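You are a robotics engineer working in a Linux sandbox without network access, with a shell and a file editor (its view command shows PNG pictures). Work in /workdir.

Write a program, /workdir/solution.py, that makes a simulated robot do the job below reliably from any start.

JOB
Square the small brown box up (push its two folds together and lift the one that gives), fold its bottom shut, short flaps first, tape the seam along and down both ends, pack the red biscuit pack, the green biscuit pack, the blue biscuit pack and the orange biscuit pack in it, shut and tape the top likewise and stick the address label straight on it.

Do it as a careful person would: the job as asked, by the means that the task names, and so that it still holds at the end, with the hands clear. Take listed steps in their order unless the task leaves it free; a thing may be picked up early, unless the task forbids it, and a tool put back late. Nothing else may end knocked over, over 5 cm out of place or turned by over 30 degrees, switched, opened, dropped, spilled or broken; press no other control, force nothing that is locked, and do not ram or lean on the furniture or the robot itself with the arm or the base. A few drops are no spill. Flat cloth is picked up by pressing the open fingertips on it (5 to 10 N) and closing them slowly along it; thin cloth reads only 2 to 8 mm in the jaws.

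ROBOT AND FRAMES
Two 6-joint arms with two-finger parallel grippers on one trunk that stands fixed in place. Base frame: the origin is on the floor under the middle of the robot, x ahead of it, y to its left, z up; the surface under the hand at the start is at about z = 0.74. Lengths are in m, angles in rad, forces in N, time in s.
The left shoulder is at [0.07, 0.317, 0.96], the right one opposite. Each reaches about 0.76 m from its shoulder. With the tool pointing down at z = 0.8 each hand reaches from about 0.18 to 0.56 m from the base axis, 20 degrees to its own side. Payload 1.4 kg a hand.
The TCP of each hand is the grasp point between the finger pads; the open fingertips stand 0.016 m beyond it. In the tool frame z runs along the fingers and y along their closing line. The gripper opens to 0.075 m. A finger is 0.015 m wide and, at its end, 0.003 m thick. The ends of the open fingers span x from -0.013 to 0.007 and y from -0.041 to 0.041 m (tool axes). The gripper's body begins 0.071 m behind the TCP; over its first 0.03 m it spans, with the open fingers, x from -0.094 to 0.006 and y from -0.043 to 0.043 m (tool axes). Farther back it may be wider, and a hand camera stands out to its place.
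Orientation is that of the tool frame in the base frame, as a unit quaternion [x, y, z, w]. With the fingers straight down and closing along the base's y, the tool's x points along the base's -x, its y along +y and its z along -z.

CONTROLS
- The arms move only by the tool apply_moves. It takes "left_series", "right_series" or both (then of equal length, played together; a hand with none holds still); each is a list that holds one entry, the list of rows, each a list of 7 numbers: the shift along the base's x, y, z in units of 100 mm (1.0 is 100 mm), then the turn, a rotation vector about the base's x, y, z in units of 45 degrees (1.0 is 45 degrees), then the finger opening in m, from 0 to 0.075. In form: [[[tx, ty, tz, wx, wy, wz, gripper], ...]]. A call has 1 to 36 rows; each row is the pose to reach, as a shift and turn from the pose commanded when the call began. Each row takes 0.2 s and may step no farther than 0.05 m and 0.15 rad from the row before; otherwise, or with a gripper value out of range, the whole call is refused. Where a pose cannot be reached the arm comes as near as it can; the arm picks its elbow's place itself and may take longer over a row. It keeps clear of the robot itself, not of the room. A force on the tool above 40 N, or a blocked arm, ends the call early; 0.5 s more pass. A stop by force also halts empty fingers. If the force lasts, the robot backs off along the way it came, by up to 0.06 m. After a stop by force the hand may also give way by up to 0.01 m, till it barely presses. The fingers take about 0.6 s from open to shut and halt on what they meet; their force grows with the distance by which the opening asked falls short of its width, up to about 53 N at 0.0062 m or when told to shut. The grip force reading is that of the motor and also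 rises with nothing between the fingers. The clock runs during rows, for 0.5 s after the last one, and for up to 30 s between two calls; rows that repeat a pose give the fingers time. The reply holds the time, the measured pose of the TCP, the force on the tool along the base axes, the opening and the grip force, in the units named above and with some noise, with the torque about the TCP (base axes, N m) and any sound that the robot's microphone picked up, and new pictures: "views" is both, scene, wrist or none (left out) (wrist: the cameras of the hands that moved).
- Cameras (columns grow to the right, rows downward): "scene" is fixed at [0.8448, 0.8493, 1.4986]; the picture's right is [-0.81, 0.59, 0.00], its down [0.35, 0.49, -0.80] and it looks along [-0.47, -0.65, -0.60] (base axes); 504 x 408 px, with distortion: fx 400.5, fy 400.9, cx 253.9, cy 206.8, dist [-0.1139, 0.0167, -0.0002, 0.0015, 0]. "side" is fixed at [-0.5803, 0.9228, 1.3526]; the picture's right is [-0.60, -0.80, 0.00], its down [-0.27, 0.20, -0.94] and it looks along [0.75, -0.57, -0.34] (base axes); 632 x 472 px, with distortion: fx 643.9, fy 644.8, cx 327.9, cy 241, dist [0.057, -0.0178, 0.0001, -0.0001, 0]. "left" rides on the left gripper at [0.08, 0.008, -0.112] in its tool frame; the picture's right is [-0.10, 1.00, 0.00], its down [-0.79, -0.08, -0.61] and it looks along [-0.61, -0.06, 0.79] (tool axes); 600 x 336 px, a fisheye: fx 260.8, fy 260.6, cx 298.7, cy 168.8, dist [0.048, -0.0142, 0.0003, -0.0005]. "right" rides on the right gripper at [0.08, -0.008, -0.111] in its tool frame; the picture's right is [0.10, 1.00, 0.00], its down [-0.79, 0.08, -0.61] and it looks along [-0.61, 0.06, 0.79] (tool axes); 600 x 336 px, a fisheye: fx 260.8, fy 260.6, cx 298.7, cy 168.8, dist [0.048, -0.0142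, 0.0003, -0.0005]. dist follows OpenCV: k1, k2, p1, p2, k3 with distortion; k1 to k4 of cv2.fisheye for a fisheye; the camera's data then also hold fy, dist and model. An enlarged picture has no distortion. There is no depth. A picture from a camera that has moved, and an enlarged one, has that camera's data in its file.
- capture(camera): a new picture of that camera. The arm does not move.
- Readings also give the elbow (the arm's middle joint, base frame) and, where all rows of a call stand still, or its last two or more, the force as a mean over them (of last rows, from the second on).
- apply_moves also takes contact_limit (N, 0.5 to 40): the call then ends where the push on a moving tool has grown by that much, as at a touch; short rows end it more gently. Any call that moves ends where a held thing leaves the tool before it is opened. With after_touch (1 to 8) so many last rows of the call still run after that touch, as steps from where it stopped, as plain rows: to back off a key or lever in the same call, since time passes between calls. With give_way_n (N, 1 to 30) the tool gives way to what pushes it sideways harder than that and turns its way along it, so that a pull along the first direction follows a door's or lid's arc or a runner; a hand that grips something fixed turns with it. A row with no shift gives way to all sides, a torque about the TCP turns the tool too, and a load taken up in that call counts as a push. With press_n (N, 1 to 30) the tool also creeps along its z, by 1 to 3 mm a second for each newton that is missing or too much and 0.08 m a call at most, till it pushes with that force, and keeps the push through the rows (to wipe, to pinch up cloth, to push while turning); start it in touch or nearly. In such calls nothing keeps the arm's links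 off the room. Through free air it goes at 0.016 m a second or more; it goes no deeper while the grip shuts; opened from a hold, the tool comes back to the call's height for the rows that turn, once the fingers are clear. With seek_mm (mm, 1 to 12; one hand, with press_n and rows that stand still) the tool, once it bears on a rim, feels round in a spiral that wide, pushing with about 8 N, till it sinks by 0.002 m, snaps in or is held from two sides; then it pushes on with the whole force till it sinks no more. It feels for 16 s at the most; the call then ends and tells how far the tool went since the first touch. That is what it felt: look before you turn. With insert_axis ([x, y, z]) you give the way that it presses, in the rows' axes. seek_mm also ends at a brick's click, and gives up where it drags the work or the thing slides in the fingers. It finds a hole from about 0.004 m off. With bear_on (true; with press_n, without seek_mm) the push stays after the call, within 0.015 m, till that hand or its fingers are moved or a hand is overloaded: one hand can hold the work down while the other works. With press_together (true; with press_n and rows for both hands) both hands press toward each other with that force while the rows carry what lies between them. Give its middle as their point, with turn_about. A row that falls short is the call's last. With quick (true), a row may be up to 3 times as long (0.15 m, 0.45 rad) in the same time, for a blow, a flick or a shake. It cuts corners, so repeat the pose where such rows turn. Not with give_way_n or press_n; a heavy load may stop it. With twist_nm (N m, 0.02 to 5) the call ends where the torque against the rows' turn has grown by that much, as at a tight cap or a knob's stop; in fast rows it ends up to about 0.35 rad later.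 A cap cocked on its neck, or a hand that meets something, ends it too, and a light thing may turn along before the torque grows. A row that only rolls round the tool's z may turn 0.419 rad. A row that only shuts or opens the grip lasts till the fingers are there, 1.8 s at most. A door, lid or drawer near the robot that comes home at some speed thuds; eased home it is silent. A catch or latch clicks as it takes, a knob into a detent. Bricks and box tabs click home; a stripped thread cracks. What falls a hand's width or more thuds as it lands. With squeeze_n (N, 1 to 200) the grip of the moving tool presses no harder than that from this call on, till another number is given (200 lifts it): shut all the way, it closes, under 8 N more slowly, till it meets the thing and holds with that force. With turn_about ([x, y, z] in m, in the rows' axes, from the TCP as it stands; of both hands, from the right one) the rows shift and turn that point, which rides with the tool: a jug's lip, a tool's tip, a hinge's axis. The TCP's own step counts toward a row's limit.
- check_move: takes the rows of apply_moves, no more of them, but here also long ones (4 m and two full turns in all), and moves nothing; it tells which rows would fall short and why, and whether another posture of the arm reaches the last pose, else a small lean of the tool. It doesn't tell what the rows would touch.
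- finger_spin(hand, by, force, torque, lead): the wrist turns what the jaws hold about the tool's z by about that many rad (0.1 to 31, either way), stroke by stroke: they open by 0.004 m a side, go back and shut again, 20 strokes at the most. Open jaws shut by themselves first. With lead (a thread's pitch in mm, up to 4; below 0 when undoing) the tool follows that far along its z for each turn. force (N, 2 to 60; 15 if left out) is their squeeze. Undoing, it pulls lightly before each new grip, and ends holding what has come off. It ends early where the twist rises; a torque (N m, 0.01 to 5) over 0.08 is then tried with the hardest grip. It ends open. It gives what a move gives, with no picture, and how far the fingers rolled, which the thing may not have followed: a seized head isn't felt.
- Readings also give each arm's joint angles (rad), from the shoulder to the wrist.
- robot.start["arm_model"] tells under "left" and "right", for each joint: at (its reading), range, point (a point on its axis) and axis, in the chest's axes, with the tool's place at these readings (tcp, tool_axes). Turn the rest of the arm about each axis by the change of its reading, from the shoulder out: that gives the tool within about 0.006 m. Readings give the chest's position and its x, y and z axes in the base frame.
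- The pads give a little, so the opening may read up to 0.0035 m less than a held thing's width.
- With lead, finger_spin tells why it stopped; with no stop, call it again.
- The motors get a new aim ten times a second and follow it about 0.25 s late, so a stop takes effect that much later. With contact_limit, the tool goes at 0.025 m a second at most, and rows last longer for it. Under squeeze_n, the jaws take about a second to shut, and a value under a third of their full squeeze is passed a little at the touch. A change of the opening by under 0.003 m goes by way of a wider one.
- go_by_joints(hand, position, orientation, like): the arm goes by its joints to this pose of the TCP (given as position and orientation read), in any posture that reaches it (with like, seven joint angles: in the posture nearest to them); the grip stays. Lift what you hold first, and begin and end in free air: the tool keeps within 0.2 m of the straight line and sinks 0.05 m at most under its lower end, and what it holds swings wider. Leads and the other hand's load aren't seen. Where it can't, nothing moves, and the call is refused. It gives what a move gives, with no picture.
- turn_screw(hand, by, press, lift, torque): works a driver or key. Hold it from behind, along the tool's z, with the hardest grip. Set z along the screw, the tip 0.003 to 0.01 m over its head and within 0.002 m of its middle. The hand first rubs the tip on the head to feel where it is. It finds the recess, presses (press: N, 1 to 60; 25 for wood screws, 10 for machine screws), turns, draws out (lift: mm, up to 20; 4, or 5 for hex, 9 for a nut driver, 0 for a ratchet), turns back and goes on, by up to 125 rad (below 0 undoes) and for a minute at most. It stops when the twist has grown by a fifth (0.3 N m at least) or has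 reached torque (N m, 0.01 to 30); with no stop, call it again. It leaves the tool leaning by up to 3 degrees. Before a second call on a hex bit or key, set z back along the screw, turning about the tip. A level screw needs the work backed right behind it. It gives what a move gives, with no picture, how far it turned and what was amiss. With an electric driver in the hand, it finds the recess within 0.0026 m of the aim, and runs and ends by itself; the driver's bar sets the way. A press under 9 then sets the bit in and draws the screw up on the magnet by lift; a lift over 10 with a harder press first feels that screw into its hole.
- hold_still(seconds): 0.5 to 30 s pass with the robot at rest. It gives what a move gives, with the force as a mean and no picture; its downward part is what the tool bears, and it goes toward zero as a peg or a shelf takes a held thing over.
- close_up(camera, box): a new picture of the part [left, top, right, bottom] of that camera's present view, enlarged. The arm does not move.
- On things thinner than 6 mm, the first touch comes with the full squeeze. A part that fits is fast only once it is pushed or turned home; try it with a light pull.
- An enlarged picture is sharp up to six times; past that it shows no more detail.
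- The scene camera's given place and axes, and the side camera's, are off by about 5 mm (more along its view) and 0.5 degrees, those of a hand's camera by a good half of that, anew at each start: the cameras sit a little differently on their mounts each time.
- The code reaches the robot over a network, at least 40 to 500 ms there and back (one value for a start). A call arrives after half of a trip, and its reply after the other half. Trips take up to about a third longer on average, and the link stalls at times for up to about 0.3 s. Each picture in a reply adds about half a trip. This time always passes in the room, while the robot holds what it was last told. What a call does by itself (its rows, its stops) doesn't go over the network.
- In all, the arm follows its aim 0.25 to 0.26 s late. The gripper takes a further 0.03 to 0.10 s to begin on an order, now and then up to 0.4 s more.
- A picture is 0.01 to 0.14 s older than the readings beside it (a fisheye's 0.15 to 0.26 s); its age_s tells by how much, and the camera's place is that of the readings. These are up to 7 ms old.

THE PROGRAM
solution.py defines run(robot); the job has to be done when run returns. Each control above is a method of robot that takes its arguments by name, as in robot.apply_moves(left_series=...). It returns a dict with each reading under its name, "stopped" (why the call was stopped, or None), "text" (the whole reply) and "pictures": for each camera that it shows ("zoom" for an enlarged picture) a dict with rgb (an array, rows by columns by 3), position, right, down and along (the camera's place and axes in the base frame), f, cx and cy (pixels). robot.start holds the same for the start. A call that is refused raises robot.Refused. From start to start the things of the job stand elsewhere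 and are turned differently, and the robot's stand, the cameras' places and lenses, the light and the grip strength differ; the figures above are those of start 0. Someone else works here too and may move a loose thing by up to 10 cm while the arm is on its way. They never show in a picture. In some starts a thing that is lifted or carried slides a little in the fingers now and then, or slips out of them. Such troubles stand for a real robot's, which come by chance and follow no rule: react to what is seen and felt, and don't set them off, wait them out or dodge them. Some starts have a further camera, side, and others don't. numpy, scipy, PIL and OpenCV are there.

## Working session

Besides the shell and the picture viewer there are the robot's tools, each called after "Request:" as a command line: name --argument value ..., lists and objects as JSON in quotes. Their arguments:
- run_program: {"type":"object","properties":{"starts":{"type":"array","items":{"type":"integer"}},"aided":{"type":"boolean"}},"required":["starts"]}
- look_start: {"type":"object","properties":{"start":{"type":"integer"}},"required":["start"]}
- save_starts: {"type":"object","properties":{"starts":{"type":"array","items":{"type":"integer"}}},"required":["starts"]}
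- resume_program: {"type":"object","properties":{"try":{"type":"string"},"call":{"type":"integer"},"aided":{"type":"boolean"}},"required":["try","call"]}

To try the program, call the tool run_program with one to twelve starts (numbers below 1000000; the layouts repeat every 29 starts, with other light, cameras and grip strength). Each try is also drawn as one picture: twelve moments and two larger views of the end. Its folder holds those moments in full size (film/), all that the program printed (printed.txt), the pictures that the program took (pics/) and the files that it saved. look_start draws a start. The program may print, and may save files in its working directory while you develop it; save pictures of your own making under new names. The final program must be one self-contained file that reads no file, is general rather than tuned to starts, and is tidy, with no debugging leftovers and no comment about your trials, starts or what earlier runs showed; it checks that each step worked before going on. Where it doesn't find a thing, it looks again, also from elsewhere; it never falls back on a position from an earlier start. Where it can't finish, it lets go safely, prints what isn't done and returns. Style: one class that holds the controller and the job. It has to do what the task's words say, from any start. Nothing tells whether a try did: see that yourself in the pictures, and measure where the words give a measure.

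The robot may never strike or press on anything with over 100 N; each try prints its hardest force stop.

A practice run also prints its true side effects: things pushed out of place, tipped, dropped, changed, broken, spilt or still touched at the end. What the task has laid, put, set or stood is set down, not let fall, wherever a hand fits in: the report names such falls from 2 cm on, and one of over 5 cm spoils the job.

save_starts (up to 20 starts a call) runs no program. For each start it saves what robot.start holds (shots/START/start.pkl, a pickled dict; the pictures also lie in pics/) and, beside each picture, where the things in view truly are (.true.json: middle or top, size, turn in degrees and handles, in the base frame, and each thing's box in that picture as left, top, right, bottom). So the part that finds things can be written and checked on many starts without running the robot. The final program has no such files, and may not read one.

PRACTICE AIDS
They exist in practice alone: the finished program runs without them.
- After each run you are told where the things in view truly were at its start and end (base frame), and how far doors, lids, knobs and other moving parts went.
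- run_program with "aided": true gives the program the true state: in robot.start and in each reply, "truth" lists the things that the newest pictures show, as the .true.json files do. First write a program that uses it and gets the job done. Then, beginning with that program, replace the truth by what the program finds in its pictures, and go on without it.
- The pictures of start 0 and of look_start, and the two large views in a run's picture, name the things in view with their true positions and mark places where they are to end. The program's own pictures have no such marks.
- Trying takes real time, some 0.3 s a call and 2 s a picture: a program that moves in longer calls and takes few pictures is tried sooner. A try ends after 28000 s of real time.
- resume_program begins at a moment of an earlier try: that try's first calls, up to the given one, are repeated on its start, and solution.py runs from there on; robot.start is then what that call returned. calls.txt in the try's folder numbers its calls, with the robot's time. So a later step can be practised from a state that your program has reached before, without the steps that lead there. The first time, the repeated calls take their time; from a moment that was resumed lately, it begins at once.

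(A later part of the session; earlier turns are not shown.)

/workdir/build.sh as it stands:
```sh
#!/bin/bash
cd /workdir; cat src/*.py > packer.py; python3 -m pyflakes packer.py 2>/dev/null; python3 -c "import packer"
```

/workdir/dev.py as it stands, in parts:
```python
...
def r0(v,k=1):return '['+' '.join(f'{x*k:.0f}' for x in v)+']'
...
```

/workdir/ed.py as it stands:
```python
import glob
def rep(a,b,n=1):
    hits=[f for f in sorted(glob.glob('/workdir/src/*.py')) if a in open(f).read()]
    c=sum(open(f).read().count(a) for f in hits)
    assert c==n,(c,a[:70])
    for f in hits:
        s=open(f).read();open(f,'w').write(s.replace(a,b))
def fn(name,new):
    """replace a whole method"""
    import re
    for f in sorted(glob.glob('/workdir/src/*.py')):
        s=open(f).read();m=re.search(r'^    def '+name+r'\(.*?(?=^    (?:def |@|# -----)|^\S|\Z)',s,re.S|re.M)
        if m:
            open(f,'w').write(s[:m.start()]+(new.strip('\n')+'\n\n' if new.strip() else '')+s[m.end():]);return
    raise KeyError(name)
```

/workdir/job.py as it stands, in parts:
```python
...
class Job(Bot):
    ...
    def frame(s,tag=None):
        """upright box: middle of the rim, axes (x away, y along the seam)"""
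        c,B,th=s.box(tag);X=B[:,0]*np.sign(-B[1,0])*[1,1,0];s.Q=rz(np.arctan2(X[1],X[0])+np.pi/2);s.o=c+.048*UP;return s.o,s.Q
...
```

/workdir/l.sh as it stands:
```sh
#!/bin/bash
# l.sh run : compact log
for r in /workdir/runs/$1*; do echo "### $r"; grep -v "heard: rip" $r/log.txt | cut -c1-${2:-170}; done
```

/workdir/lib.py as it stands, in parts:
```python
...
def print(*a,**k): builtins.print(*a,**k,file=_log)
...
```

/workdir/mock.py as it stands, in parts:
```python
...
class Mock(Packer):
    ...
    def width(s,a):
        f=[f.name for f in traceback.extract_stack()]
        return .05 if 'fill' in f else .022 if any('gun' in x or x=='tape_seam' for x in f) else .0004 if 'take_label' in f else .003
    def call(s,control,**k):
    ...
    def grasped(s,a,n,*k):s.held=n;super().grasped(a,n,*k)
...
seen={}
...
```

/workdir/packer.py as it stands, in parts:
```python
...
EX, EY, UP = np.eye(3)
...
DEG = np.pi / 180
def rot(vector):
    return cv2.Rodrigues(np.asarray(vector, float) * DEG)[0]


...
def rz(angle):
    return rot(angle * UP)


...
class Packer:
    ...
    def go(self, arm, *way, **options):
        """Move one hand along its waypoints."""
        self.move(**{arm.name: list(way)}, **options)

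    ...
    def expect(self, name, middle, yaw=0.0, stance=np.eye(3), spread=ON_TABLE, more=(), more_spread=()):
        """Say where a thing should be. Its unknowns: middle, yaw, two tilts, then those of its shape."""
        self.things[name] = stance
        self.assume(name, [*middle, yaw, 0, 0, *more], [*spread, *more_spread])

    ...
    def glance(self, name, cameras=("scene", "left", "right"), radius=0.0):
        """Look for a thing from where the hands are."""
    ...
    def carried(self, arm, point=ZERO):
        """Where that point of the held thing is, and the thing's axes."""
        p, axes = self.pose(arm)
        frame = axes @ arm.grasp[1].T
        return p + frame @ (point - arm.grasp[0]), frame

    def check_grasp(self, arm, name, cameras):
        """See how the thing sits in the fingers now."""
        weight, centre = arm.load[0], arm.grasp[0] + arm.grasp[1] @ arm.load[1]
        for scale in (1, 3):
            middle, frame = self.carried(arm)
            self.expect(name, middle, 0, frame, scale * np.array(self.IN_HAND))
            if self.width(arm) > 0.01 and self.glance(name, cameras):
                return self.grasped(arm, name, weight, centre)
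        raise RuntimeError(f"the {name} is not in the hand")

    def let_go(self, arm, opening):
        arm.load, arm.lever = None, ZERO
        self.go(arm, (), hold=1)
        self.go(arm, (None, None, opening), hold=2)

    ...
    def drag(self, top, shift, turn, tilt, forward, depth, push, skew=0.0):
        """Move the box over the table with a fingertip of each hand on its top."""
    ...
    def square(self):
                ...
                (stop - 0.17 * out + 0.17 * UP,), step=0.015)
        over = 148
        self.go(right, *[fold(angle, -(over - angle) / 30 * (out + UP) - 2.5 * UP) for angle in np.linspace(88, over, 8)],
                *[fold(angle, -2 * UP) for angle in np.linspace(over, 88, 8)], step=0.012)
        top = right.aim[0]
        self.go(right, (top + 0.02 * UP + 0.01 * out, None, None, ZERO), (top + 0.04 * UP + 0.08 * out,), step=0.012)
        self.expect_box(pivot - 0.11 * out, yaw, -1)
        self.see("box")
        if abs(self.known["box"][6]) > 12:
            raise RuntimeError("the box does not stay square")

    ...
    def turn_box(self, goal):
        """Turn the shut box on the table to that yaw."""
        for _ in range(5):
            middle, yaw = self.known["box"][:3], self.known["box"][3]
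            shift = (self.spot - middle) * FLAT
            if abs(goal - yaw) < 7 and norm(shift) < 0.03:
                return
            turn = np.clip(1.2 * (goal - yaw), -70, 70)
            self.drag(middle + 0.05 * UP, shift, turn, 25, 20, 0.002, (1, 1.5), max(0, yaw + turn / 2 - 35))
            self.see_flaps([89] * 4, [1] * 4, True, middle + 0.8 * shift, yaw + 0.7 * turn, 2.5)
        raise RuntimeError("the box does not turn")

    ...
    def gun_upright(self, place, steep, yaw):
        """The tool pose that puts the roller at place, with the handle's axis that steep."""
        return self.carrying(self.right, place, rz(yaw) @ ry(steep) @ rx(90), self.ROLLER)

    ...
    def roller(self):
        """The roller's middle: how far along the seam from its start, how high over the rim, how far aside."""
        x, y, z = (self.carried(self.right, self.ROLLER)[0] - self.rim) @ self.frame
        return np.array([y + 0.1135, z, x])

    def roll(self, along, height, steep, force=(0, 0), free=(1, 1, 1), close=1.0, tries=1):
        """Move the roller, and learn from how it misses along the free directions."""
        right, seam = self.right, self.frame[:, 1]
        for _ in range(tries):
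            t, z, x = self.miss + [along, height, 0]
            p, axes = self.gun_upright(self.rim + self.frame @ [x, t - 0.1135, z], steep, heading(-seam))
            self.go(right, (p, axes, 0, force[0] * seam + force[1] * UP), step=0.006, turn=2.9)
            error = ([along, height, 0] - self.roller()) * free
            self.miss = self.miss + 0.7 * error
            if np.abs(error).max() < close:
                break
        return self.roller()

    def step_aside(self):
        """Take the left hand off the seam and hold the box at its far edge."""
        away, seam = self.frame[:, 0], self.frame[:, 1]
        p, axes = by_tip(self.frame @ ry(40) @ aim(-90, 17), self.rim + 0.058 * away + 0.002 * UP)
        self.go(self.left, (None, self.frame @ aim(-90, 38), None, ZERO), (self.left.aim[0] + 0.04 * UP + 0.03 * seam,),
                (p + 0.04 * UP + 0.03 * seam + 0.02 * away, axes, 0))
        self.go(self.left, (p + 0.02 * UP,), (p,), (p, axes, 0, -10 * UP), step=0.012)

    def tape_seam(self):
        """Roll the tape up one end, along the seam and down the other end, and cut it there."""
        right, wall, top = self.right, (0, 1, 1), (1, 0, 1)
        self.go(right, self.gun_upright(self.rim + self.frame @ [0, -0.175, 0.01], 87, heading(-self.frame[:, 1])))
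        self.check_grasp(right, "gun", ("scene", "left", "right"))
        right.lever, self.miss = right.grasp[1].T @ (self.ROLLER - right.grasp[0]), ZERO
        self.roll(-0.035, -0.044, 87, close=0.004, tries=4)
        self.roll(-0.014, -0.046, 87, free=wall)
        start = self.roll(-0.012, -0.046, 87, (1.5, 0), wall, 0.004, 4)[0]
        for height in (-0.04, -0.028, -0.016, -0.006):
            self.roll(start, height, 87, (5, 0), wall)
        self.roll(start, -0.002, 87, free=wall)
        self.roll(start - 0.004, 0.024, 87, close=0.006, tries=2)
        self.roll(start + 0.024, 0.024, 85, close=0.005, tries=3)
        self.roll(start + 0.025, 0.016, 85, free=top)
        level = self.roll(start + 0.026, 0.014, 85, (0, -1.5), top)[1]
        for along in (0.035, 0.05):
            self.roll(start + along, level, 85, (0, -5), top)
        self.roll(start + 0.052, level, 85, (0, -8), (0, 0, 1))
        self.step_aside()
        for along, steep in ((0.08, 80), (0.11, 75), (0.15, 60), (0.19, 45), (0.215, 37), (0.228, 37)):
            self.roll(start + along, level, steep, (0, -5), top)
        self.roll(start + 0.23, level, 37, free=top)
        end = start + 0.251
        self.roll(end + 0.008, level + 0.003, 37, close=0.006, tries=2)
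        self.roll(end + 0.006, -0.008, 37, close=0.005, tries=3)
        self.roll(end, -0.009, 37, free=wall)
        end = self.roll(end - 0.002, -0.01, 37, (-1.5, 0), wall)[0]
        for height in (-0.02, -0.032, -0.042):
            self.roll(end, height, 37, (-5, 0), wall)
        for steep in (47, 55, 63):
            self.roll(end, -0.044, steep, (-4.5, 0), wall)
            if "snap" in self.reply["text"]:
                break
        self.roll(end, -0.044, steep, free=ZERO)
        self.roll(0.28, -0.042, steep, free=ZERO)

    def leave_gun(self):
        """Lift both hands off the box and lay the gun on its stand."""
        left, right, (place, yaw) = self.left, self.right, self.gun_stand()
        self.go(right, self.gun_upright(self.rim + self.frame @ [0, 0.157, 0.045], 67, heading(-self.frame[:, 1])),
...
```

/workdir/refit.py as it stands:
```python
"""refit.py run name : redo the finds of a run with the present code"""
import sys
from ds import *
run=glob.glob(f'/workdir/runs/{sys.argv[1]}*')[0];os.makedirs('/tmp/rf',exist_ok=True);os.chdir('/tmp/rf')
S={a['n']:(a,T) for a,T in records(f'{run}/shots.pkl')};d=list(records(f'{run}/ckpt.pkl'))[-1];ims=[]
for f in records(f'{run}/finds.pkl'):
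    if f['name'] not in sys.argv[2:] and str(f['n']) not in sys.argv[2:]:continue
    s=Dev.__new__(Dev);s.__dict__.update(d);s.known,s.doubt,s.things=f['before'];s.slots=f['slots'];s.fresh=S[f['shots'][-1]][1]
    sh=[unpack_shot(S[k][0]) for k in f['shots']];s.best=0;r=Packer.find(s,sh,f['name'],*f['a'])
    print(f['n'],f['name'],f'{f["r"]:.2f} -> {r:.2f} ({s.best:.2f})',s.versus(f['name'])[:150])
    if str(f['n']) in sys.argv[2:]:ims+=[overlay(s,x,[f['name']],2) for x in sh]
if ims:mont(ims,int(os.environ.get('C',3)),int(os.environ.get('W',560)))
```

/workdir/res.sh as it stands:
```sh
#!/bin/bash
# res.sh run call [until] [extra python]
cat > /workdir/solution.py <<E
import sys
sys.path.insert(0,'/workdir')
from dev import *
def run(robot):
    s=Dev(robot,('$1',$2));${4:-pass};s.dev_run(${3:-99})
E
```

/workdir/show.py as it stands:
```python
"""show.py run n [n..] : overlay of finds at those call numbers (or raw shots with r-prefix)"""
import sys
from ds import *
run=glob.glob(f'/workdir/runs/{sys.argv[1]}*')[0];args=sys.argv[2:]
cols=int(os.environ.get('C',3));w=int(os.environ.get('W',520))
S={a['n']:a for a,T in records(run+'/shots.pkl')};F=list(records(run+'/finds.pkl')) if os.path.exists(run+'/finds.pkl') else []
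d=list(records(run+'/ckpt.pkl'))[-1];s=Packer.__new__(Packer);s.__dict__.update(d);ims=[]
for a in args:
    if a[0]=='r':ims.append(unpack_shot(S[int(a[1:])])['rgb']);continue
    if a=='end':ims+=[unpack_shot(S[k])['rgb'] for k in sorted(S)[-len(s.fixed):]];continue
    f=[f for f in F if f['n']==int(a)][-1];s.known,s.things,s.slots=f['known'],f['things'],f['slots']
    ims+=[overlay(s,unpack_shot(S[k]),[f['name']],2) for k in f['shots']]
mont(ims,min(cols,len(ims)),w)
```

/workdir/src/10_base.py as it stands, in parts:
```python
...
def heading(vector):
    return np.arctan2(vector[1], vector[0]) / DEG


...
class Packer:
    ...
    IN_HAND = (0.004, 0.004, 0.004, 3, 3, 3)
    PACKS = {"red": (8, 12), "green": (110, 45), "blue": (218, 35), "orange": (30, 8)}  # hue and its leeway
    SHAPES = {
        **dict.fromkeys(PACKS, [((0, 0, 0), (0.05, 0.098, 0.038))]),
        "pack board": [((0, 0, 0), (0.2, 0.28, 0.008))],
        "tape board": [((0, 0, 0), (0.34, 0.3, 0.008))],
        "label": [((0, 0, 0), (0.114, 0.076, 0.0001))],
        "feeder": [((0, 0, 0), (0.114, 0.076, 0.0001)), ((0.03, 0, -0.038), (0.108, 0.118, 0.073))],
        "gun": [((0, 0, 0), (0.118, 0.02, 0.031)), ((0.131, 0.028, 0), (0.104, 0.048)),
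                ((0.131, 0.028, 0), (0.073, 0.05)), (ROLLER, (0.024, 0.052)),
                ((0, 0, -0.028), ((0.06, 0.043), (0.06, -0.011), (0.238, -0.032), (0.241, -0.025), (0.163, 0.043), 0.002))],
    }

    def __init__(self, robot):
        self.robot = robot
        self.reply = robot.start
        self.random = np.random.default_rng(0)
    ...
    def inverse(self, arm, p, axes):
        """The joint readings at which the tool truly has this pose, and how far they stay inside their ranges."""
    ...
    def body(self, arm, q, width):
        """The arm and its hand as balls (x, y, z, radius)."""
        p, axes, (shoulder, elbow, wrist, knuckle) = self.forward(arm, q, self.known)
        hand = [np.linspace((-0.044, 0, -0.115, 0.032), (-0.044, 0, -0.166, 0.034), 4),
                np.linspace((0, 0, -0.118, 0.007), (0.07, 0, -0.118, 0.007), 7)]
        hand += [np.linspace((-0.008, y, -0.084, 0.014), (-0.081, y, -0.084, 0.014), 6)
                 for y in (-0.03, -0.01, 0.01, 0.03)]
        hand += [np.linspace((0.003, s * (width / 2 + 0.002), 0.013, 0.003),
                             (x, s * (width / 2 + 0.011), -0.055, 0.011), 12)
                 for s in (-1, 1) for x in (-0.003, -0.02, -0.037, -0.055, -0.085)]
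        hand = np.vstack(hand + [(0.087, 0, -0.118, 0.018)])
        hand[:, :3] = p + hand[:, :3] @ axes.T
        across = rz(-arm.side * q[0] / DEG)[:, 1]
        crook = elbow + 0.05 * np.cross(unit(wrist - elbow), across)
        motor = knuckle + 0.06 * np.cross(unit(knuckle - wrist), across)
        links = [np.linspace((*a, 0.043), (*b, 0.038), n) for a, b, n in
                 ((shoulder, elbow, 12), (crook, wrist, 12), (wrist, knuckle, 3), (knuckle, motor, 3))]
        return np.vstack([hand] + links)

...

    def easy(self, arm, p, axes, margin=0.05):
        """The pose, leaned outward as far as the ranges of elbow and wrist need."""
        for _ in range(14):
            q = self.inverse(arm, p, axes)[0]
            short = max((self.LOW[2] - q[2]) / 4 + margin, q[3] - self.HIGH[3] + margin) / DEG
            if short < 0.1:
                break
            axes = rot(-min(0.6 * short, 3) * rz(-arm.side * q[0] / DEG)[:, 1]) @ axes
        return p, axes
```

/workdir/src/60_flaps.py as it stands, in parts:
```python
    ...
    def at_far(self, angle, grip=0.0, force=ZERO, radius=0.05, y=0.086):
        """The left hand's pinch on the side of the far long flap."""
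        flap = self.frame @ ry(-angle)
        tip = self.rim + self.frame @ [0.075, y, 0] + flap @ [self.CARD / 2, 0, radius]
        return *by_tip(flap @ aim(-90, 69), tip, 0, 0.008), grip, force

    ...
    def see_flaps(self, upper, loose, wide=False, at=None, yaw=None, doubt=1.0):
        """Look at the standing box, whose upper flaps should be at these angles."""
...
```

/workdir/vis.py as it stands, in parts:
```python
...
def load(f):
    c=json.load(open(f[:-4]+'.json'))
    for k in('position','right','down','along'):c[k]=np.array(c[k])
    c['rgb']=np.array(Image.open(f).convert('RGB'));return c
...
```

```bash
cd /workdir
python3 - <<'E'
from ed import *
rep('[((0, 0, 0), (0.118, 0.02, 0.031)),','[((0.0045, 0, 0), (0.129, 0.02, 0.031)),')
rep('''        hand += [np.linspace((-0.008, y, -0.084, 0.014), (-0.081, y, -0.084, 0.014), 6)
                 for y in (-0.03, -0.01, 0.01, 0.03)]''','''        hand += [np.linspace((-0.008, y, -0.084, 0.014), (-0.081, y, -0.084, 0.014), 6)
                 for y in (-0.03, -0.01, 0.01, 0.03)]''')
E
./build.sh; python3 refit.py 059 gun; python3 refit.py 057 gun | tail -12;  python3 refit.py 059 432 448 >/dev/null
```

```text
432 gun 0.73 -> 0.68 (0.68) at [355 -427 777] ypr [71 0 -0] | err [0.3 -5.8 -0.0] c [98.7 20.1 0.0]
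438 gun 0.70 -> 0.72 (0.72) at [358 -426 883] ypr [0 1 -1] | err [3.2 -3.9 4.7] c [96.3 21.4 -3.4]
443 gun 0.68 -> 0.71 (0.71) at [481 -209 1130] ypr [1 0 1] | err [0.1 0.9 3.5] c [97.2 17.2 0.4]
448 gun 0.56 -> 0.68 (0.68) at [587 -105 1084] ypr [0 -1 0] | err [0.3 1.2 2.8] c [97.0 17.2 1.1]
491 gun 0.67 -> 0.62 (0.62) at [363 -429 879] ypr [-0 0 -0] | err [3.0 -5.0 1.6] c [98.2 20.7 -2.5]
498 gun 0.72 -> 0.66 (0.66) at [358 -428 777] ypr [72 -0 0] | err [0.3 -5.7 0.0] c [99.5 19.5 -0.1]
4 gun 0.71 -> 0.68 (0.68) at [364 -304 777] ypr [6 -0 -0] | err [2.5 -6.4 0.0] c [92.2 22.3 0.0]
99 gun 0.75 -> 0.71 (0.72) at [361 -302 777] ypr [4 -0 -0] | err [-0.7 -3.8 0.4] c [94.3 22.8 -0.6]
105 gun 0.71 -> 0.00 (0.45) at [359 -428 813] ypr [0 0 0] | err [-2.6 -6.6 1.1] c [99.6 18.5 -2.0]
112 gun 0.80 -> 0.82 (0.82) at [363 -426 777] ypr [74 -0 0] | err [-0.2 -5.1 0.1] c [98.6 19.4 -0.2]
165 gun 0.74 -> 0.75 (0.75) at [363 -426 777] ypr [75 -0 -0] | err [-0.2 -5.0 -0.1] c [98.6 18.7 0.1]
171 gun 0.64 -> 0.64 (0.64) at [363 -427 879] ypr [1 2 -2] | err [3.7 -6.4 2.9] c [98.7 20.3 0.3]
176 gun 0.64 -> 0.70 (0.70) at [481 -210 1132] ypr [-1 1 0] | err [0.6 1.5 4.4] c [97.2 17.2 1.3]
181 gun 0.56 -> 0.73 (0.73) at [614 -81 1153] ypr [1 3 2] | err [-0.3 1.9 3.3] c [97.4 18.5 2.4]
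227 gun 0.71 -> 0.66 (0.66) at [359 -427 879] ypr [-1 1 0] | err [3.0 -5.4 -0.2] c [97.6 20.4 -1.0]
234 gun 0.70 -> 0.62 (0.63) at [356 -428 777] ypr [71 -0 0] | err [0.7 -6.7 0.0] c [99.5 20.3 -0.1]
```

View /workdir/pics/a.png

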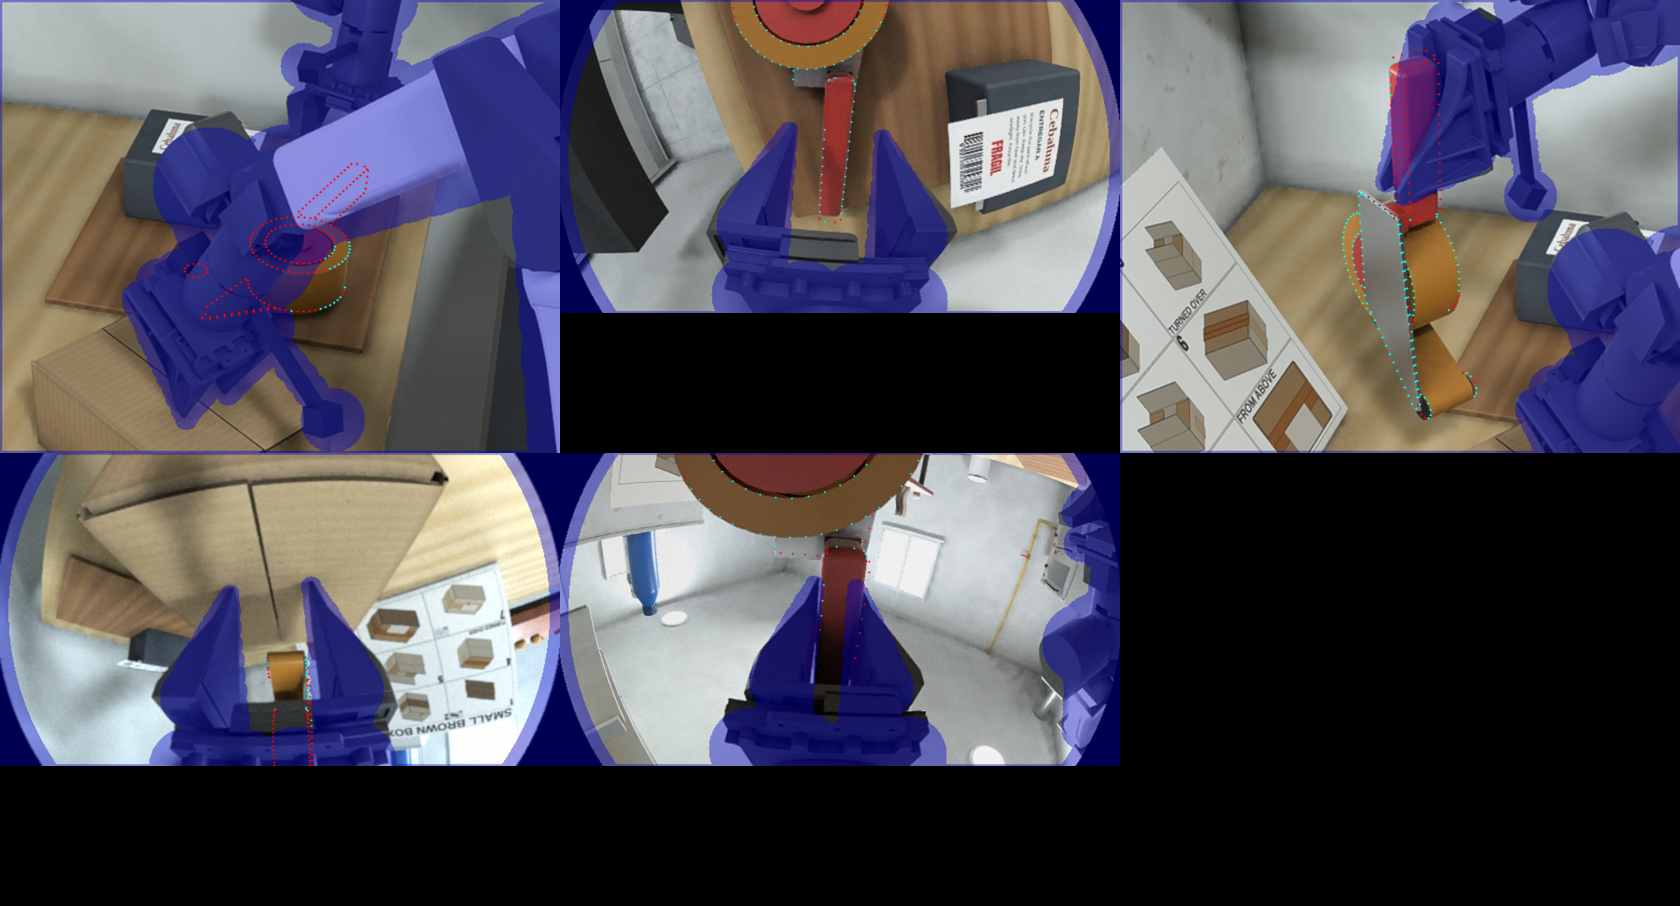

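```bash
cd /workdir && python3 - <<'E'
from ed import *
rep('[((0.0045, 0, 0), (0.129, 0.02, 0.031)),','[((0.007, 0, 0), (0.122, 0.02, 0.031)),')
rep('''                np.linspace((0, 0, -0.118, 0.007), (0.07, 0, -0.118, 0.007), 7)]''','''                np.linspace((0, 0, -0.118, 0.007), (0.07, 0, -0.118, 0.007), 7),
                np.linspace((-0.008, -0.032, -0.064, 0.01), (-0.008, 0.032, -0.064, 0.01), 7)]''')
fn('roll','''
    def roll(self, along, height, steep, force=(0, 0), free=(1, 1, 1), close=1.0, tries=1):
        """Move the roller, and learn from how it misses along the free directions."""
        right, seam = self.right, self.frame[:, 1]
        for _ in range(tries):
            t, z, x = self.miss * free + [along, height, 0]
            p, axes = self.gun_upright(self.rim + self.frame @ [x, t - 0.1135, z], steep, heading(-seam))
            self.go(right, (p, axes, 0, force[0] * seam + force[1] * UP), step=0.006, turn=2.9)
            error = ([along, height, 0] - self.roller()) * free
            self.miss = self.miss + 0.7 * error
            if np.abs(error).max() < close:
                break
        return self.roller()
''')
fn('tape_seam','''
    def tape_seam(self):
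        """Roll the tape up one end, along the seam and down the other end, and cut it there."""
        right, wall, top, still = self.right, (0, 1, 1), (1, 0, 1), (0, 0, 1)
        self.go(right, self.gun_upright(self.rim + self.frame @ [0, -0.175, 0.01], 87, heading(-self.frame[:, 1])))
        self.check_grasp(right, "gun", ("scene", "left", "right"))
        right.lever, self.miss = right.grasp[1].T @ (self.ROLLER - right.grasp[0]), ZERO
        self.roll(-0.035, -0.039, 87, close=0.004, tries=4)
        self.roll(-0.014, -0.04, 87, free=wall)
        start = self.roll(-0.012, -0.04, 87, (1.5, 0), wall, 0.004, 4)[0]
        for height in (-0.036, -0.026, -0.016, -0.006):
            self.roll(start, height, 87, (6, 0), wall)
        self.roll(start, -0.002, 87, free=wall)
        self.roll(start - 0.004, 0.024, 87, close=0.006, tries=2)
        self.roll(start + 0.024, 0.024, 85, close=0.005, tries=3)
        self.roll(start + 0.025, 0.016, 85, free=top)
        level = self.roll(start + 0.026, 0.014, 85, (0, -1.5), top)[1]
        for along in (0.035, 0.05):
            self.roll(start + along, level, 85, (0, -6.5), top)
        self.roll(start + 0.052, level, 85, (0, -8), still)
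        self.step_aside()
        press = 6.5
        for along, steep in ((0.08, 80), (0.11, 75), (0.14, 64), (0.17, 53), (0.2, 42), (0.228, 37)):
            self.roll(start + along, level, steep, (0, -press), top)
            if "rip" not in self.reply["text"]:
                press = min(press + 2, 11)
                self.roll(start + along, level, steep, (0, -press), top)
        self.roll(start + 0.23, level, 37, free=top)
        end = start + 0.251
        self.roll(end + 0.008, level + 0.003, 37, close=0.006, tries=2)
        self.roll(end + 0.006, -0.008, 37, close=0.005, tries=3)
        self.roll(end, -0.009, 37, free=wall)
        end = self.roll(end - 0.002, -0.01, 37, (-1.5, 0), wall)[0]
        for height in (-0.018, -0.028, -0.038):
            self.roll(end, height, 37, (-6, 0), wall)
        for steep in (47, 55, 63):
            self.roll(end, -0.04, steep, (-5, 0), wall)
            if "snap" in self.reply["text"].replace("snap, rip", ""):
                break
        self.roll(end, -0.04, steep, free=still)
        self.roll(0.28, -0.038, steep, free=still)
''')
rep("(p, axes, 0, -10 * UP), step=0.012)","(p, axes, 0, -14 * UP), step=0.012)")
rep('''            if self.width(arm) > 0.01 and self.glance(name, cameras):
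                return self.grasped(arm, name, weight, centre)
''','''            if self.width(arm) > 0.01 and self.glance(name, cameras if scale == 1 else {*cameras, *self.fixed}):
                return self.grasped(arm, name, weight, centre)
''')
rep("{*cameras, *self.fixed}","sorted({*cameras, *self.fixed})")
fn('tow','''
    def tow(self, x, yaw, upper, loose):
        """Move and turn the box by its pinched far flap, and once more by what it lags."""
        for _ in range(2):
            rim, start, way = self.rim, heading(self.frame[:, 0]), []
            shift = ([x, self.spot[1] - 0.01, 0] - rim) * FLAT
            for share in np.linspace(0, 1, 5):
                self.rim, self.frame = rim + share * shift, rz(start + share * (yaw - start))
                way.append(self.at_far(upper[0]))
            self.go(self.left, *way, step=0.012, turn=3.4)
            self.see_flaps(upper, loose)
            lag = yaw - heading(self.frame[:, 0])
            if lag < 3.5:
                return
''')
E
sed -n 85,130p src/60_flaps.py >/dev/null; grep -n "tow" src/*
```

```text
src/10_base.py:66:    """Tool axes with the fingers down, tilted towards the heading yaw."""
src/10_base.py:71:    """Tool axes with the fingers down, tilted towards the other hand and then forward."""
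src/10_base.py:96:    ROLLER = np.array([0.2345, -0.0345, 0])  # in the gun's frame: x along the handle, z towards the hub
src/40_start.py:23:        """The box stands on its lower flaps, or lies with its upper end towards (-1) or away from (1) the robot."""
src/60_flaps.py:62:    def tow(self, x, yaw, upper, loose):
src/60_flaps.py:85:        self.tow(0.41, 28, 0)
src/60_flaps.py:96:        self.tow(0.44, 58 + 100 * max(0, self.spot[1] - 0.03), 55)
```

```bash
cd /workdir && python3 - <<'E'
from ed import *
fn('tow','''
    def tow(self, x, yaw, upper, loose):
        """Move and turn the box by its pinched far flap, and once more by as much as it lags."""
        goal = end = np.array([x, self.spot[1] - 0.01, yaw])
        start = np.array([*self.rim[:2], heading(self.frame[:, 0])])
        for _ in range(2):
            way = []
            for x, y, yaw in np.linspace(start, end, 5):
                self.rim, self.frame = np.array([x, y, self.rim[2]]), rz(yaw)
                way.append(self.at_far(upper[0]))
            self.go(self.left, *way, step=0.012, turn=3.4)
            self.see_flaps(upper, loose)
            lag = goal - [*self.rim[:2], heading(self.frame[:, 0])]
            if lag[2] < 3.5:
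                return
            start, end = end, end + np.clip(lag, [-0.015, -0.015, 0], [0.015, 0.015, 10])
''')
rep('''        self.tow(0.41, 28, 0)
        self.see_flaps((0, 67, 0, 67), (3, 8, 3, 8))
''','''        self.tow(0.41, 28, (0, 67, 0, 67), (3, 8, 3, 8))
''')
rep('''        self.tow(0.44, 58 + 100 * max(0, self.spot[1] - 0.03), 55)
        self.see_flaps((52, 87, 0, 87), (6, 4, 3, 4))
''','''        self.tow(0.44, 60 + 100 * max(0, self.spot[1] - 0.03), (55, 87, 0, 87), (6, 4, 3, 4))
''')
fn('easy','''
    def easy(self, arm, p, axes, margin=0.05):
        """The pose, leaned as far as the ranges of elbow and wrist need."""
        for _ in range(14):
            q = self.inverse(arm, p, axes)[0]
            outward = max((self.LOW[2] - q[2]) / 4 + margin, q[3] - self.HIGH[3] + margin, 0) / DEG
            lean = outward or min(q[3] - self.LOW[3] - margin, 0) / DEG
            if abs(lean) < 0.1:
                break
            axes = rot(-np.clip(0.6 * lean, -3, 3) * rz(-arm.side * q[0] / DEG)[:, 1]) @ axes
        return p, axes
''')
fn('check_grasp','''
    def check_grasp(self, arm, name, cameras):
        """See how the thing sits in the fingers now. Gives whether it was seen."""
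        weight, centre = arm.load[0], arm.grasp[0] + arm.grasp[1] @ arm.load[1]
        if self.width(arm) < 0.01:
            raise RuntimeError(f"the {name} is not in the hand")
        for scale, more in ((1, ()), (3, self.fixed)):
            middle, frame = self.carried(arm)
            self.expect(name, middle, 0, frame, scale * np.array(self.IN_HAND))
            if self.glance(name, sorted({*cameras, *more})):
                self.grasped(arm, name, weight, centre)
                return True
        return False
''')
rep('''        self.check_grasp(right, "gun", ("scene", "left", "right"))
''','''        if not self.check_grasp(right, "gun", ("scene", "left", "right")):
            raise RuntimeError("the gun has shifted in the hand")
''')
rep("if abs(self.known[\"box\"][6]) > 12:","if abs(self.known[\"box\"][6]) > 20:")
E
cat >> dev.py <<'E'
    def roll(s,along,height,steep,force=(0,0),*a,**k):
        r=super().roll(along,height,steep,force,*a,**k)
        with open('roll.txt','a') as g:builtins.print(f'[{s.n}] want {along*1e3:.0f} {height*1e3:.0f} s{steep} F{force} got {r0(r,1e3)} miss {r0(s.miss,1e3)}',[l for l in s.reply['text'].split('\n') if 'heard' in l] or '',file=g)
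        return r
E
./build.sh; python3 mock.py 3 2>&1 | tail -20; ./res.sh 059_start3 443
```

```text
(no output)
```

Request:
resume_program --try "059_start3" --call 443 --aided true

```text
start 3: the program ran to its end; ended at 945 s after 127 calls; force stops 0; side effects: none; picture: runs/060_start3/film.png
truly, at the start (base frame, m): small brown box middle [0.419, 0.136, 0.742], turned -91.0 degrees; red biscuit pack middle [0.389, 0.399, 0.767], turned 106.0 degrees; small brown box inside top [0.376, 0.136, 0.818], turned -91.0 degrees; green biscuit pack middle [0.478, 0.433, 0.767], turned 109.0 degrees; blue biscuit pack middle [0.338, 0.533, 0.767], turned 112.0 degrees; orange biscuit pack middle [0.427, 0.567, 0.767], turned 115.0 degrees; address label middle [0.5, -0.435, 0.823], turned -90.0 degrees; small brown box back bottom flap middle [0.331, -0.014, 0.751], turned to 0.0 degrees (shut 90.0, open 0.0); small brown box front bottom flap middle [0.332, 0.136, 0.742], turned to 0.1 degrees (shut 90.0, open 0.0); small brown box left bottom flap middle [0.336, 0.171, 0.748], turned to 0.0 degrees (shut 90.0, open 0.0); small brown box back wall middle [0.417, -0.014, 0.751], turned to 178.0 degrees (shut 90.0, open 0.0); small brown box left wall middle [0.419, 0.171, 0.748], turned to 2.0 degrees (shut 90.0, open 0.0); small brown box back top flap middle [0.504, -0.015, 0.751], turned to 0.0 degrees (shut 90.0, open 0.0); small brown box front top flap middle [0.505, 0.135, 0.742], turned to 0.1 degrees (shut 90.0, open 0.0); small brown box left top flap middle [0.501, 0.17, 0.748], turned to 0.0 degrees (shut 90.0, open 0.0); pack board middle [0.408, 0.483, 0.744], turned 21.0 degrees
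truly, at the end (base frame, m): small brown box middle [0.459, 0.099, 0.79], turned -17.0 degrees; red biscuit pack middle [0.392, 0.081, 0.766], turned 166.0 degrees; green biscuit pack middle [0.496, 0.052, 0.766], turned 159.0 degrees; blue biscuit pack middle [0.378, 0.021, 0.766], turned 162.0 degrees; orange biscuit pack middle [0.478, -0.012, 0.766], turned 163.0 degrees; address label middle [0.5, -0.435, 0.823], turned -90.0 degrees; small brown box right top flap middle [0.505, 0.004, 0.834], turned to 89.9 degrees (shut 90.0, open 0.0); small brown box left top flap middle [0.365, 0.047, 0.834], turned to 89.9 degrees (shut 90.0, open 0.0); small brown box back top flap middle [0.423, -0.011, 0.838], turned to 90.0 degrees (shut 90.0, open 0.0); small brown box front top flap middle [0.447, 0.062, 0.838], turned to 90.2 degrees (shut 90.0, open 0.0); small brown box right wall middle [0.542, -0.008, 0.79], turned to 90.4 degrees (shut 90.0, open 0.0); small brown box left wall middle [0.328, 0.059, 0.79], turned to 90.4 degrees (shut 90.0, open 0.0); small brown box back wall middle [0.411, -0.048, 0.79], turned to 89.6 degrees (shut 90.0, open 0.0); small brown box back bottom flap middle [0.423, -0.011, 0.742], turned to 90.0 degrees (shut 90.0, open 0.0); small brown box front bottom flap middle [0.447, 0.062, 0.742], turned to 90.0 degrees (shut 90.0, open 0.0); red tape gun middle [0.452, -0.277, 0.777], turned 5.0 degrees
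truly, parts that move: small brown box back bottom flap turns from 90 (shut) to 0 (open) degrees: 0 at the start, 0 to 90.1 on the way, 90 at the end; small brown box front bottom flap turns from 90 (shut) to 0 (open) degrees: 0.1 at the start, 0.1 to 90 on the way, 90 at the end; small brown box left bottom flap turns from 90 (shut) to 0 (open) degrees: 0 at the start, 0 to 89.8 on the way, 89.7 at the end; small brown box back wall turns from 90 (shut) to 0 (open) degrees: 178 at the start, 89.6 to 178 on the way, 89.6 at the end; small brown box left wall turns from 90 (shut) to 0 (open) degrees: 2 at the start, 2 to 90.4 on the way, 90.4 at the end; small brown box back top flap turns from 90 (shut) to 0 (open) degrees: 0 at the start, 0 to 90.3 on the way, 90 at the end; small brown box front top flap turns from 90 (shut) to 0 (open) degrees: 0.1 at the start, -1.6 to 90.3 on the way, 90.2 at the end; small brown box left top flap turns from 90 (shut) to 0 (open) degrees: 0 at the start, 0 to 117.7 on the way, 89.9 at the end
FAILED RuntimeError('the box does not turn')
```

```bash
cd /workdir && ./l.sh 060 190; cat runs/060*/roll.txt | tr -d "'" | sed 's/heard: //'; grep drag runs/060*/moves.txt | head -12; python3 show.py 060 end
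```

```text
### /workdir/runs/060_start3
== 19 tape_seam call 443 t=760
  [448] find gun lrs 0.74 1s at [588 -107 1085] ypr [-0 -0 0] | err [0.4 1.3 3.8] c [96.9 18.0 1.0]
  [484] TEXT ['heard: snap']
== 20 leave_gun call 486 t=826
  [493] find gun rs 0.66 0s at [357 -428 879] ypr [-2 1 1] | err [-2.2 -4.9 0.7] c [97.7 19.6 -2.9]
  [500] find gun sr 0.60 2s at [363 -430 777] ypr [76 -0 0] | err [1.3 -4.8 0.0] c [98.0 19.4 -0.1]
== 21 check_tape call 502 t=862
  [506] find box slr 0.81 1s at [427 8 790] ypr [55 0 0] rack -1 up [89 89 89 89] | err [1 1 -0] yaw 0.2 th 90 Bb=90 Bt=90 Ft=90 Lt=90 Rt=90
  tape contrast [0.507 0.462 0.41  0.391 0.379 0.32  0.306 0.31  0.365]
== 22 return_gun call 511 t=866
  [515] find gun sr 0.66 2s at [364 -431 777] ypr [76 -0 0] | err [1.6 -6.3 0.1] c [99.6 19.5 -0.2]
  [521] find gun rs 0.74 1s at [366 -301 810] ypr [-1 -0 -1] | err [2.1 -1.5 0.0] c [91.2 17.6 -0.5]
  [528] find gun sr 0.70 2s at [363 -304 777] ypr [5 0 -0] | err [2.8 -1.9 0.3] c [91.2 19.1 -0.2]
== 23 turn_along call 528 t=889
  [536] find box slr 0.73 3s at [435 21 791] ypr [65 0 0] rack -0 up [89 89 89 89] | err [2 1 1] yaw 0.4 th 90 Bb=90 Bt=90 Fb=90 Ft=90 Lt=90 Rb=90 Rt=90
  [544] find box slr 0.76 3s at [436 24 790] ypr [69 0 0] rack -0 up [89 89 89 89] | err [2 1 0] yaw 0.3 th 90 Bb=90 Bt=90 Fb=90 Ft=90 Lt=90 Rb=90 Rt=90
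  [552] find box slr 0.77 3s at [437 26 790] ypr [72 0 0] rack -0 up [89 89 89 89] | err [2 1 0] yaw 0.4 th 90 Bb=90 Bt=90 Fb=90 Ft=90 Lt=90 Rb=90 Rt=90
  [560] find box slr 0.76 2s at [437 26 790] ypr [72 0 0] rack -0 up [89 89 89 89] | err [2 1 0] yaw 0.4 th 90 Bb=90 Bt=90 Fb=90 Ft=90 Lt=90 Rb=90 Rt=90
  [568] find box slr 0.76 2s at [437 27 790] ypr [73 0 0] rack -0 up [89 89 89 89] | err [2 1 0] yaw 0.5 th 90 Bb=90 Bt=90 Fb=90 Ft=90 Lt=90 Rb=90 Rt=90
FAILED RuntimeError('the box does not turn') ['turn_along:922', 'turn_box:916']
[450] want -35 -39 s87 F(0, 0) got [-35 -39 -1] miss [-1 4 4] 
[451] want -14 -40 s87 F(0, 0) got [-14 -41 1] miss [-1 4 3] 
[453] want -12 -40 s87 F(1.5, 0) got [-6 -38 1] miss [-1 6 2] 
[454] want -6 -36 s87 F(6, 0) got [1 -36 -1] miss [-1 6 3] [rip]
[455] want -6 -26 s87 F(6, 0) got [1 -29 -0] miss [-1 8 3] [rip]
[456] want -6 -16 s87 F(6, 0) got [1 -15 2] miss [-1 7 2] 
[457] want -6 -6 s87 F(6, 0) got [0 -6 1] miss [-1 7 2] [rip]
[458] want -6 -2 s87 F(0, 0) got [-5 -2 0] miss [-1 7 1] 
[459] want -10 24 s87 F(0, 0) got [-9 24 1] miss [-2 7 1] 
[460] want 18 24 s85 F(0, 0) got [14 25 1] miss [1 6 -0] 
[461] want 19 16 s85 F(0, 0) got [11 18 6] miss [7 6 -4] 
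[462] want 20 14 s85 F(0, -1.5) got [15 19 2] miss [10 6 -6] 
[463] want 29 19 s85 F(0, -6.5) got [34 17 -5] miss [7 6 -2] [rip]
[464] want 44 19 s85 F(0, -6.5) got [40 16 -5] miss [9 6 1] 
[465] want 46 19 s85 F(0, -8) got [41 14 -4] miss [9 6 4] 
[468] want 74 19 s80 F(0, -6.5) got [69 16 2] miss [13 6 3] [rip]
[469] want 104 19 s75 F(0, -6.5) got [101 16 -2] miss [14 6 4] [rip]
[470] want 134 19 s64 F(0, -6.5) got [137 14 -6] miss [12 6 8] [rip, rip]
[471] want 164 19 s53 F(0, -6.5) got [162 12 -3] miss [13 6 10] [rip, rip]
[472] want 194 19 s42 F(0, -6.5) got [195 12 -2] miss [12 6 12] [rip]
[473] want 222 19 s37 F(0, -6.5) got [223 12 1] miss [11 6 11] [rip]
[474] want 224 19 s37 F(0, 0) got [229 15 3] miss [8 6 9] 
[476] want 253 22 s37 F(0, 0) got [255 16 2] miss [0 8 2] 
[477] want 251 -8 s37 F(0, 0) got [254 -4 -0] miss [-2 5 2] 
[478] want 245 -9 s37 F(0, 0) got [245 -6 1] miss [-2 3 2] 
[479] want 243 -10 s37 F(-1.5, 0) got [244 -8 1] miss [-2 1 1] 
[480] want 244 -18 s37 F(-6, 0) got [241 -17 -1] miss [-2 1 2] [rip]
[481] want 244 -28 s37 F(-6, 0) got [241 -27 -0] miss [-2 0 2] 
[482] want 244 -38 s37 F(-6, 0) got [241 -37 0] miss [-2 -0 2] 
[483] want 244 -40 s47 F(-5, 0) got [240 -41 -2] miss [-2 0 3] [rip]
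[484] want 244 -40 s55 F(-5, 0) got [242 -40 1] miss [-2 -0 3] [snap]
[485] want 244 -40 s55 F(0, 0) got [247 -44 1] miss [-2 -0 2] 
[486] want 280 -38 s55 F(0, 0) got [281 -40 1] miss [-2 -0 1] 
[529] drag:803 L [392 99 891] e[-1 0 -2] 1° w0 F[-5 3 -2] R [450 -80 894] e[-1 1 1] 1° w0 F[-7 -4 -1]
[530] drag:804 L [389 97 856] e[-4 -2 4] 1° w0 F[-0 2 7] R [447 -79 856] e[-4 2 5] 1° w0 F[-2 -1 6]
[531] drag:805 L [361 85 857] e[10 -0 6] 2° w0 F[6 1 4] R [501 -29 858] e[2 -3 6] 1° w0 F[-9 -6 3]
[532] drag:806 L [356 84 905] e[5 -1 2] 1° w0 F[0 1 -4] R [500 -26 904] e[1 1 1] 1° w0 F[0 -1 -3]
[537] drag:803 L [386 105 893] e[-0 0 -1] 1° w0 F[-6 1 -0] R [469 -63 890] e[-4 -1 -5] 1° w0 F[7 3 1]
[538] drag:804 L [382 105 856] e[-4 1 3] 1° w0 F[-0 0 8] R [471 -63 856] e[-2 -1 3] 1° w0 F[0 1 6]
[539] drag:805 L [362 89 857] e[9 1 4] 2° w0 F[5 0 2] R [498 -31 857] e[1 -2 5] 1° w0 F[-9 -5 2]
[540] drag:806 L [357 87 908] e[3 -1 4] 1° w0 F[0 0 -4] R [498 -30 903] e[1 -1 -1] 1° w0 F[-1 -1 -3]
[545] drag:803 L [381 105 893] e[-1 2 -1] 1° w0 F[-6 1 -2] R [477 -59 888] e[-3 -3 -6] 1° w0 F[9 4 -0]
[546] drag:804 L [378 104 856] e[-4 1 4] 1° w0 F[-1 1 8] R [482 -56 855] e[2 -1 4] 1° w0 F[-0 -1 6]
[547] drag:805 L [364 90 857] e[10 1 5] 2° w0 F[6 1 4] R [497 -32 856] e[1 -2 4] 0° w0 F[-9 -5 2]
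[548] drag:806 L [361 88 907] e[7 -1 3] 1° w0 F[-0 0 -2] R [497 -29 904] e[1 1 -0] 1° w0 F[-1 0 -4]
```

View /workdir/pics/a.png

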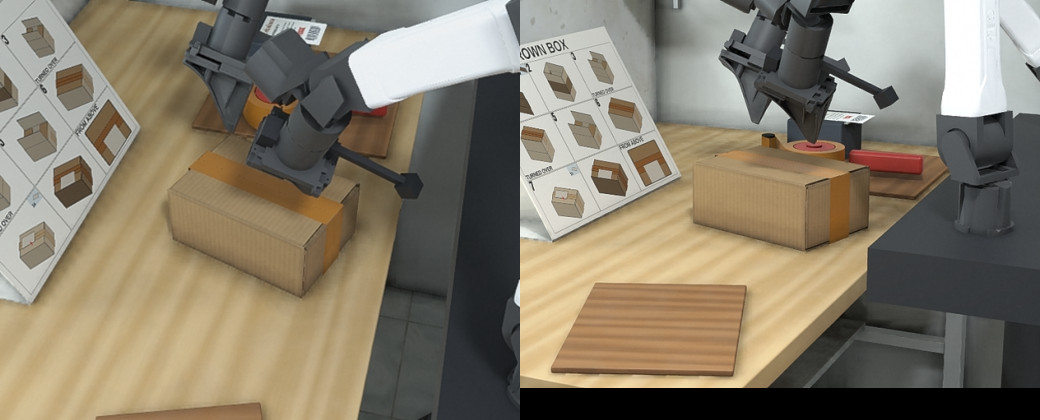

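```bash
cd /workdir && python3 - <<'E'
from ed import *
rep('''            turn = np.clip(1.2 * (goal - yaw), -70, 70)
            self.drag(middle + 0.05 * UP, shift, turn, 25, 20, 0.002, (1, 1.5), max(0, yaw + turn / 2 - 35))
            self.see_flaps([89] * 4, [1] * 4, True, middle + 0.8 * shift, yaw + 0.7 * turn, 2.5)
''','''            lag = np.sign(goal - yaw) * (14 if self.lower else 6)
            turn = np.clip(1.2 * (goal - yaw) + lag, -70, 70)
            self.drag(middle + 0.05 * UP, shift, turn, 25, 20, 0.002, (2.5, 2) if self.lower else (1, 1.5),
                      max(0, yaw + turn / 2 - 35))
            self.see_flaps([89] * 4, [1] * 4, True, middle + 0.8 * shift, yaw + 0.8 * (turn - lag), 2.5)
''')
E
./build.sh; python3 mock.py 3 2>&1 | tail -20; ./res.sh 060_start3 528
```

```text
(no output)
```

Request:
resume_program --try "060_start3" --call 528 --aided true

```text
start 3: the program ran to its end; ended at 972 s after 45 calls; force stops 0; side effects: none; picture: runs/061_start3/film.png
truly, at the start (base frame, m): small brown box middle [0.419, 0.136, 0.742], turned -91.0 degrees; red biscuit pack middle [0.389, 0.399, 0.767], turned 106.0 degrees; small brown box inside top [0.376, 0.136, 0.818], turned -91.0 degrees; green biscuit pack middle [0.478, 0.433, 0.767], turned 109.0 degrees; blue biscuit pack middle [0.338, 0.533, 0.767], turned 112.0 degrees; orange biscuit pack middle [0.427, 0.567, 0.767], turned 115.0 degrees; address label middle [0.5, -0.435, 0.823], turned -90.0 degrees; small brown box back bottom flap middle [0.331, -0.014, 0.751], turned to 0.0 degrees (shut 90.0, open 0.0); small brown box front bottom flap middle [0.332, 0.136, 0.742], turned to 0.1 degrees (shut 90.0, open 0.0); small brown box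 left bottom flap middle [0.336, 0.171, 0.748], turned to 0.0 degrees (shut 90.0, open 0.0); small brown box back wall middle [0.417, -0.014, 0.751], turned to 178.0 degrees (shut 90.0, open 0.0); small brown box left wall middle [0.419, 0.171, 0.748], turned to 2.0 degrees (shut 90.0, open 0.0); small brown box back top flap middle [0.504, -0.015, 0.751], turned to 0.0 degrees (shut 90.0, open 0.0); small brown box front top flap middle [0.505, 0.135, 0.742], turned to 0.1 degrees (shut 90.0, open 0.0); small brown box left top flap middle [0.501, 0.17, 0.748], turned to 0.0 degrees (shut 90.0, open 0.0); pack board middle [0.408, 0.483, 0.744], turned 21.0 degrees
truly, at the end (base frame, m): small brown box middle [0.444, 0.094, 0.79], turned -12.0 degrees; address label middle [0.428, -0.003, 0.84], turned -102.0 degrees; small brown box left top flap middle [0.356, 0.034, 0.834], turned to 89.9 degrees (shut 90.0, open 0.0); red tape gun middle [0.452, -0.277, 0.777], turned 5.0 degrees; small brown box front top flap middle [0.436, 0.056, 0.838], turned to 90.2 degrees (shut 90.0, open 0.0); small brown box left wall middle [0.318, 0.042, 0.79], turned to 90.4 degrees (shut 90.0, open 0.0); small brown box back wall middle [0.411, -0.056, 0.79], turned to 89.6 degrees (shut 90.0, open 0.0); small brown box back top flap middle [0.419, -0.019, 0.838], turned to 90.0 degrees (shut 90.0, open 0.0); tape board middle [0.455, -0.355, 0.744], turned -90.0 degrees; pack board middle [0.408, 0.483, 0.744], turned 21.0 degrees; small brown box front bottom flap middle [0.436, 0.056, 0.742], turned to 90.0 degrees (shut 90.0, open 0.0); label feeder middle [0.527, -0.435, 0.785], turned -90.0 degrees; small brown box right top flap middle [0.5, 0.004, 0.834], turned to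 89.9 degrees (shut 90.0, open 0.0); small brown box right wall middle [0.537, -0.005, 0.79], turned to 90.4 degrees (shut 90.0, open 0.0)
truly, parts that move: small brown box back bottom flap turns from 90 (shut) to 0 (open) degrees: 0 at the start, 0 to 90 on the way, 90 at the end; small brown box front bottom flap turns from 90 (shut) to 0 (open) degrees: 0.1 at the start, 0.1 to 90 on the way, 90 at the end; small brown box left bottom flap turns from 90 (shut) to 0 (open) degrees: 0 at the start, 0 to 0 on the way, 0 at the end; small brown box back wall turns from 90 (shut) to 0 (open) degrees: 178 at the start, 89.6 to 178 on the way, 89.6 at the end; small brown box left wall turns from 90 (shut) to 0 (open) degrees: 2 at the start, 2 to 90.4 on the way, 90.4 at the end; small brown box back top flap turns from 90 (shut) to 0 (open) degrees: 0 at the start, 0 to 90.3 on the way, 90 at the end; small brown box front top flap turns from 90 (shut) to 0 (open) degrees: 0.1 at the start, 0.1 to 90.3 on the way, 90.2 at the end; small brown box left top flap turns from 90 (shut) to 0 (open) degrees: 0 at the start, 0 to 90 on the way, 89.9 at the end
```

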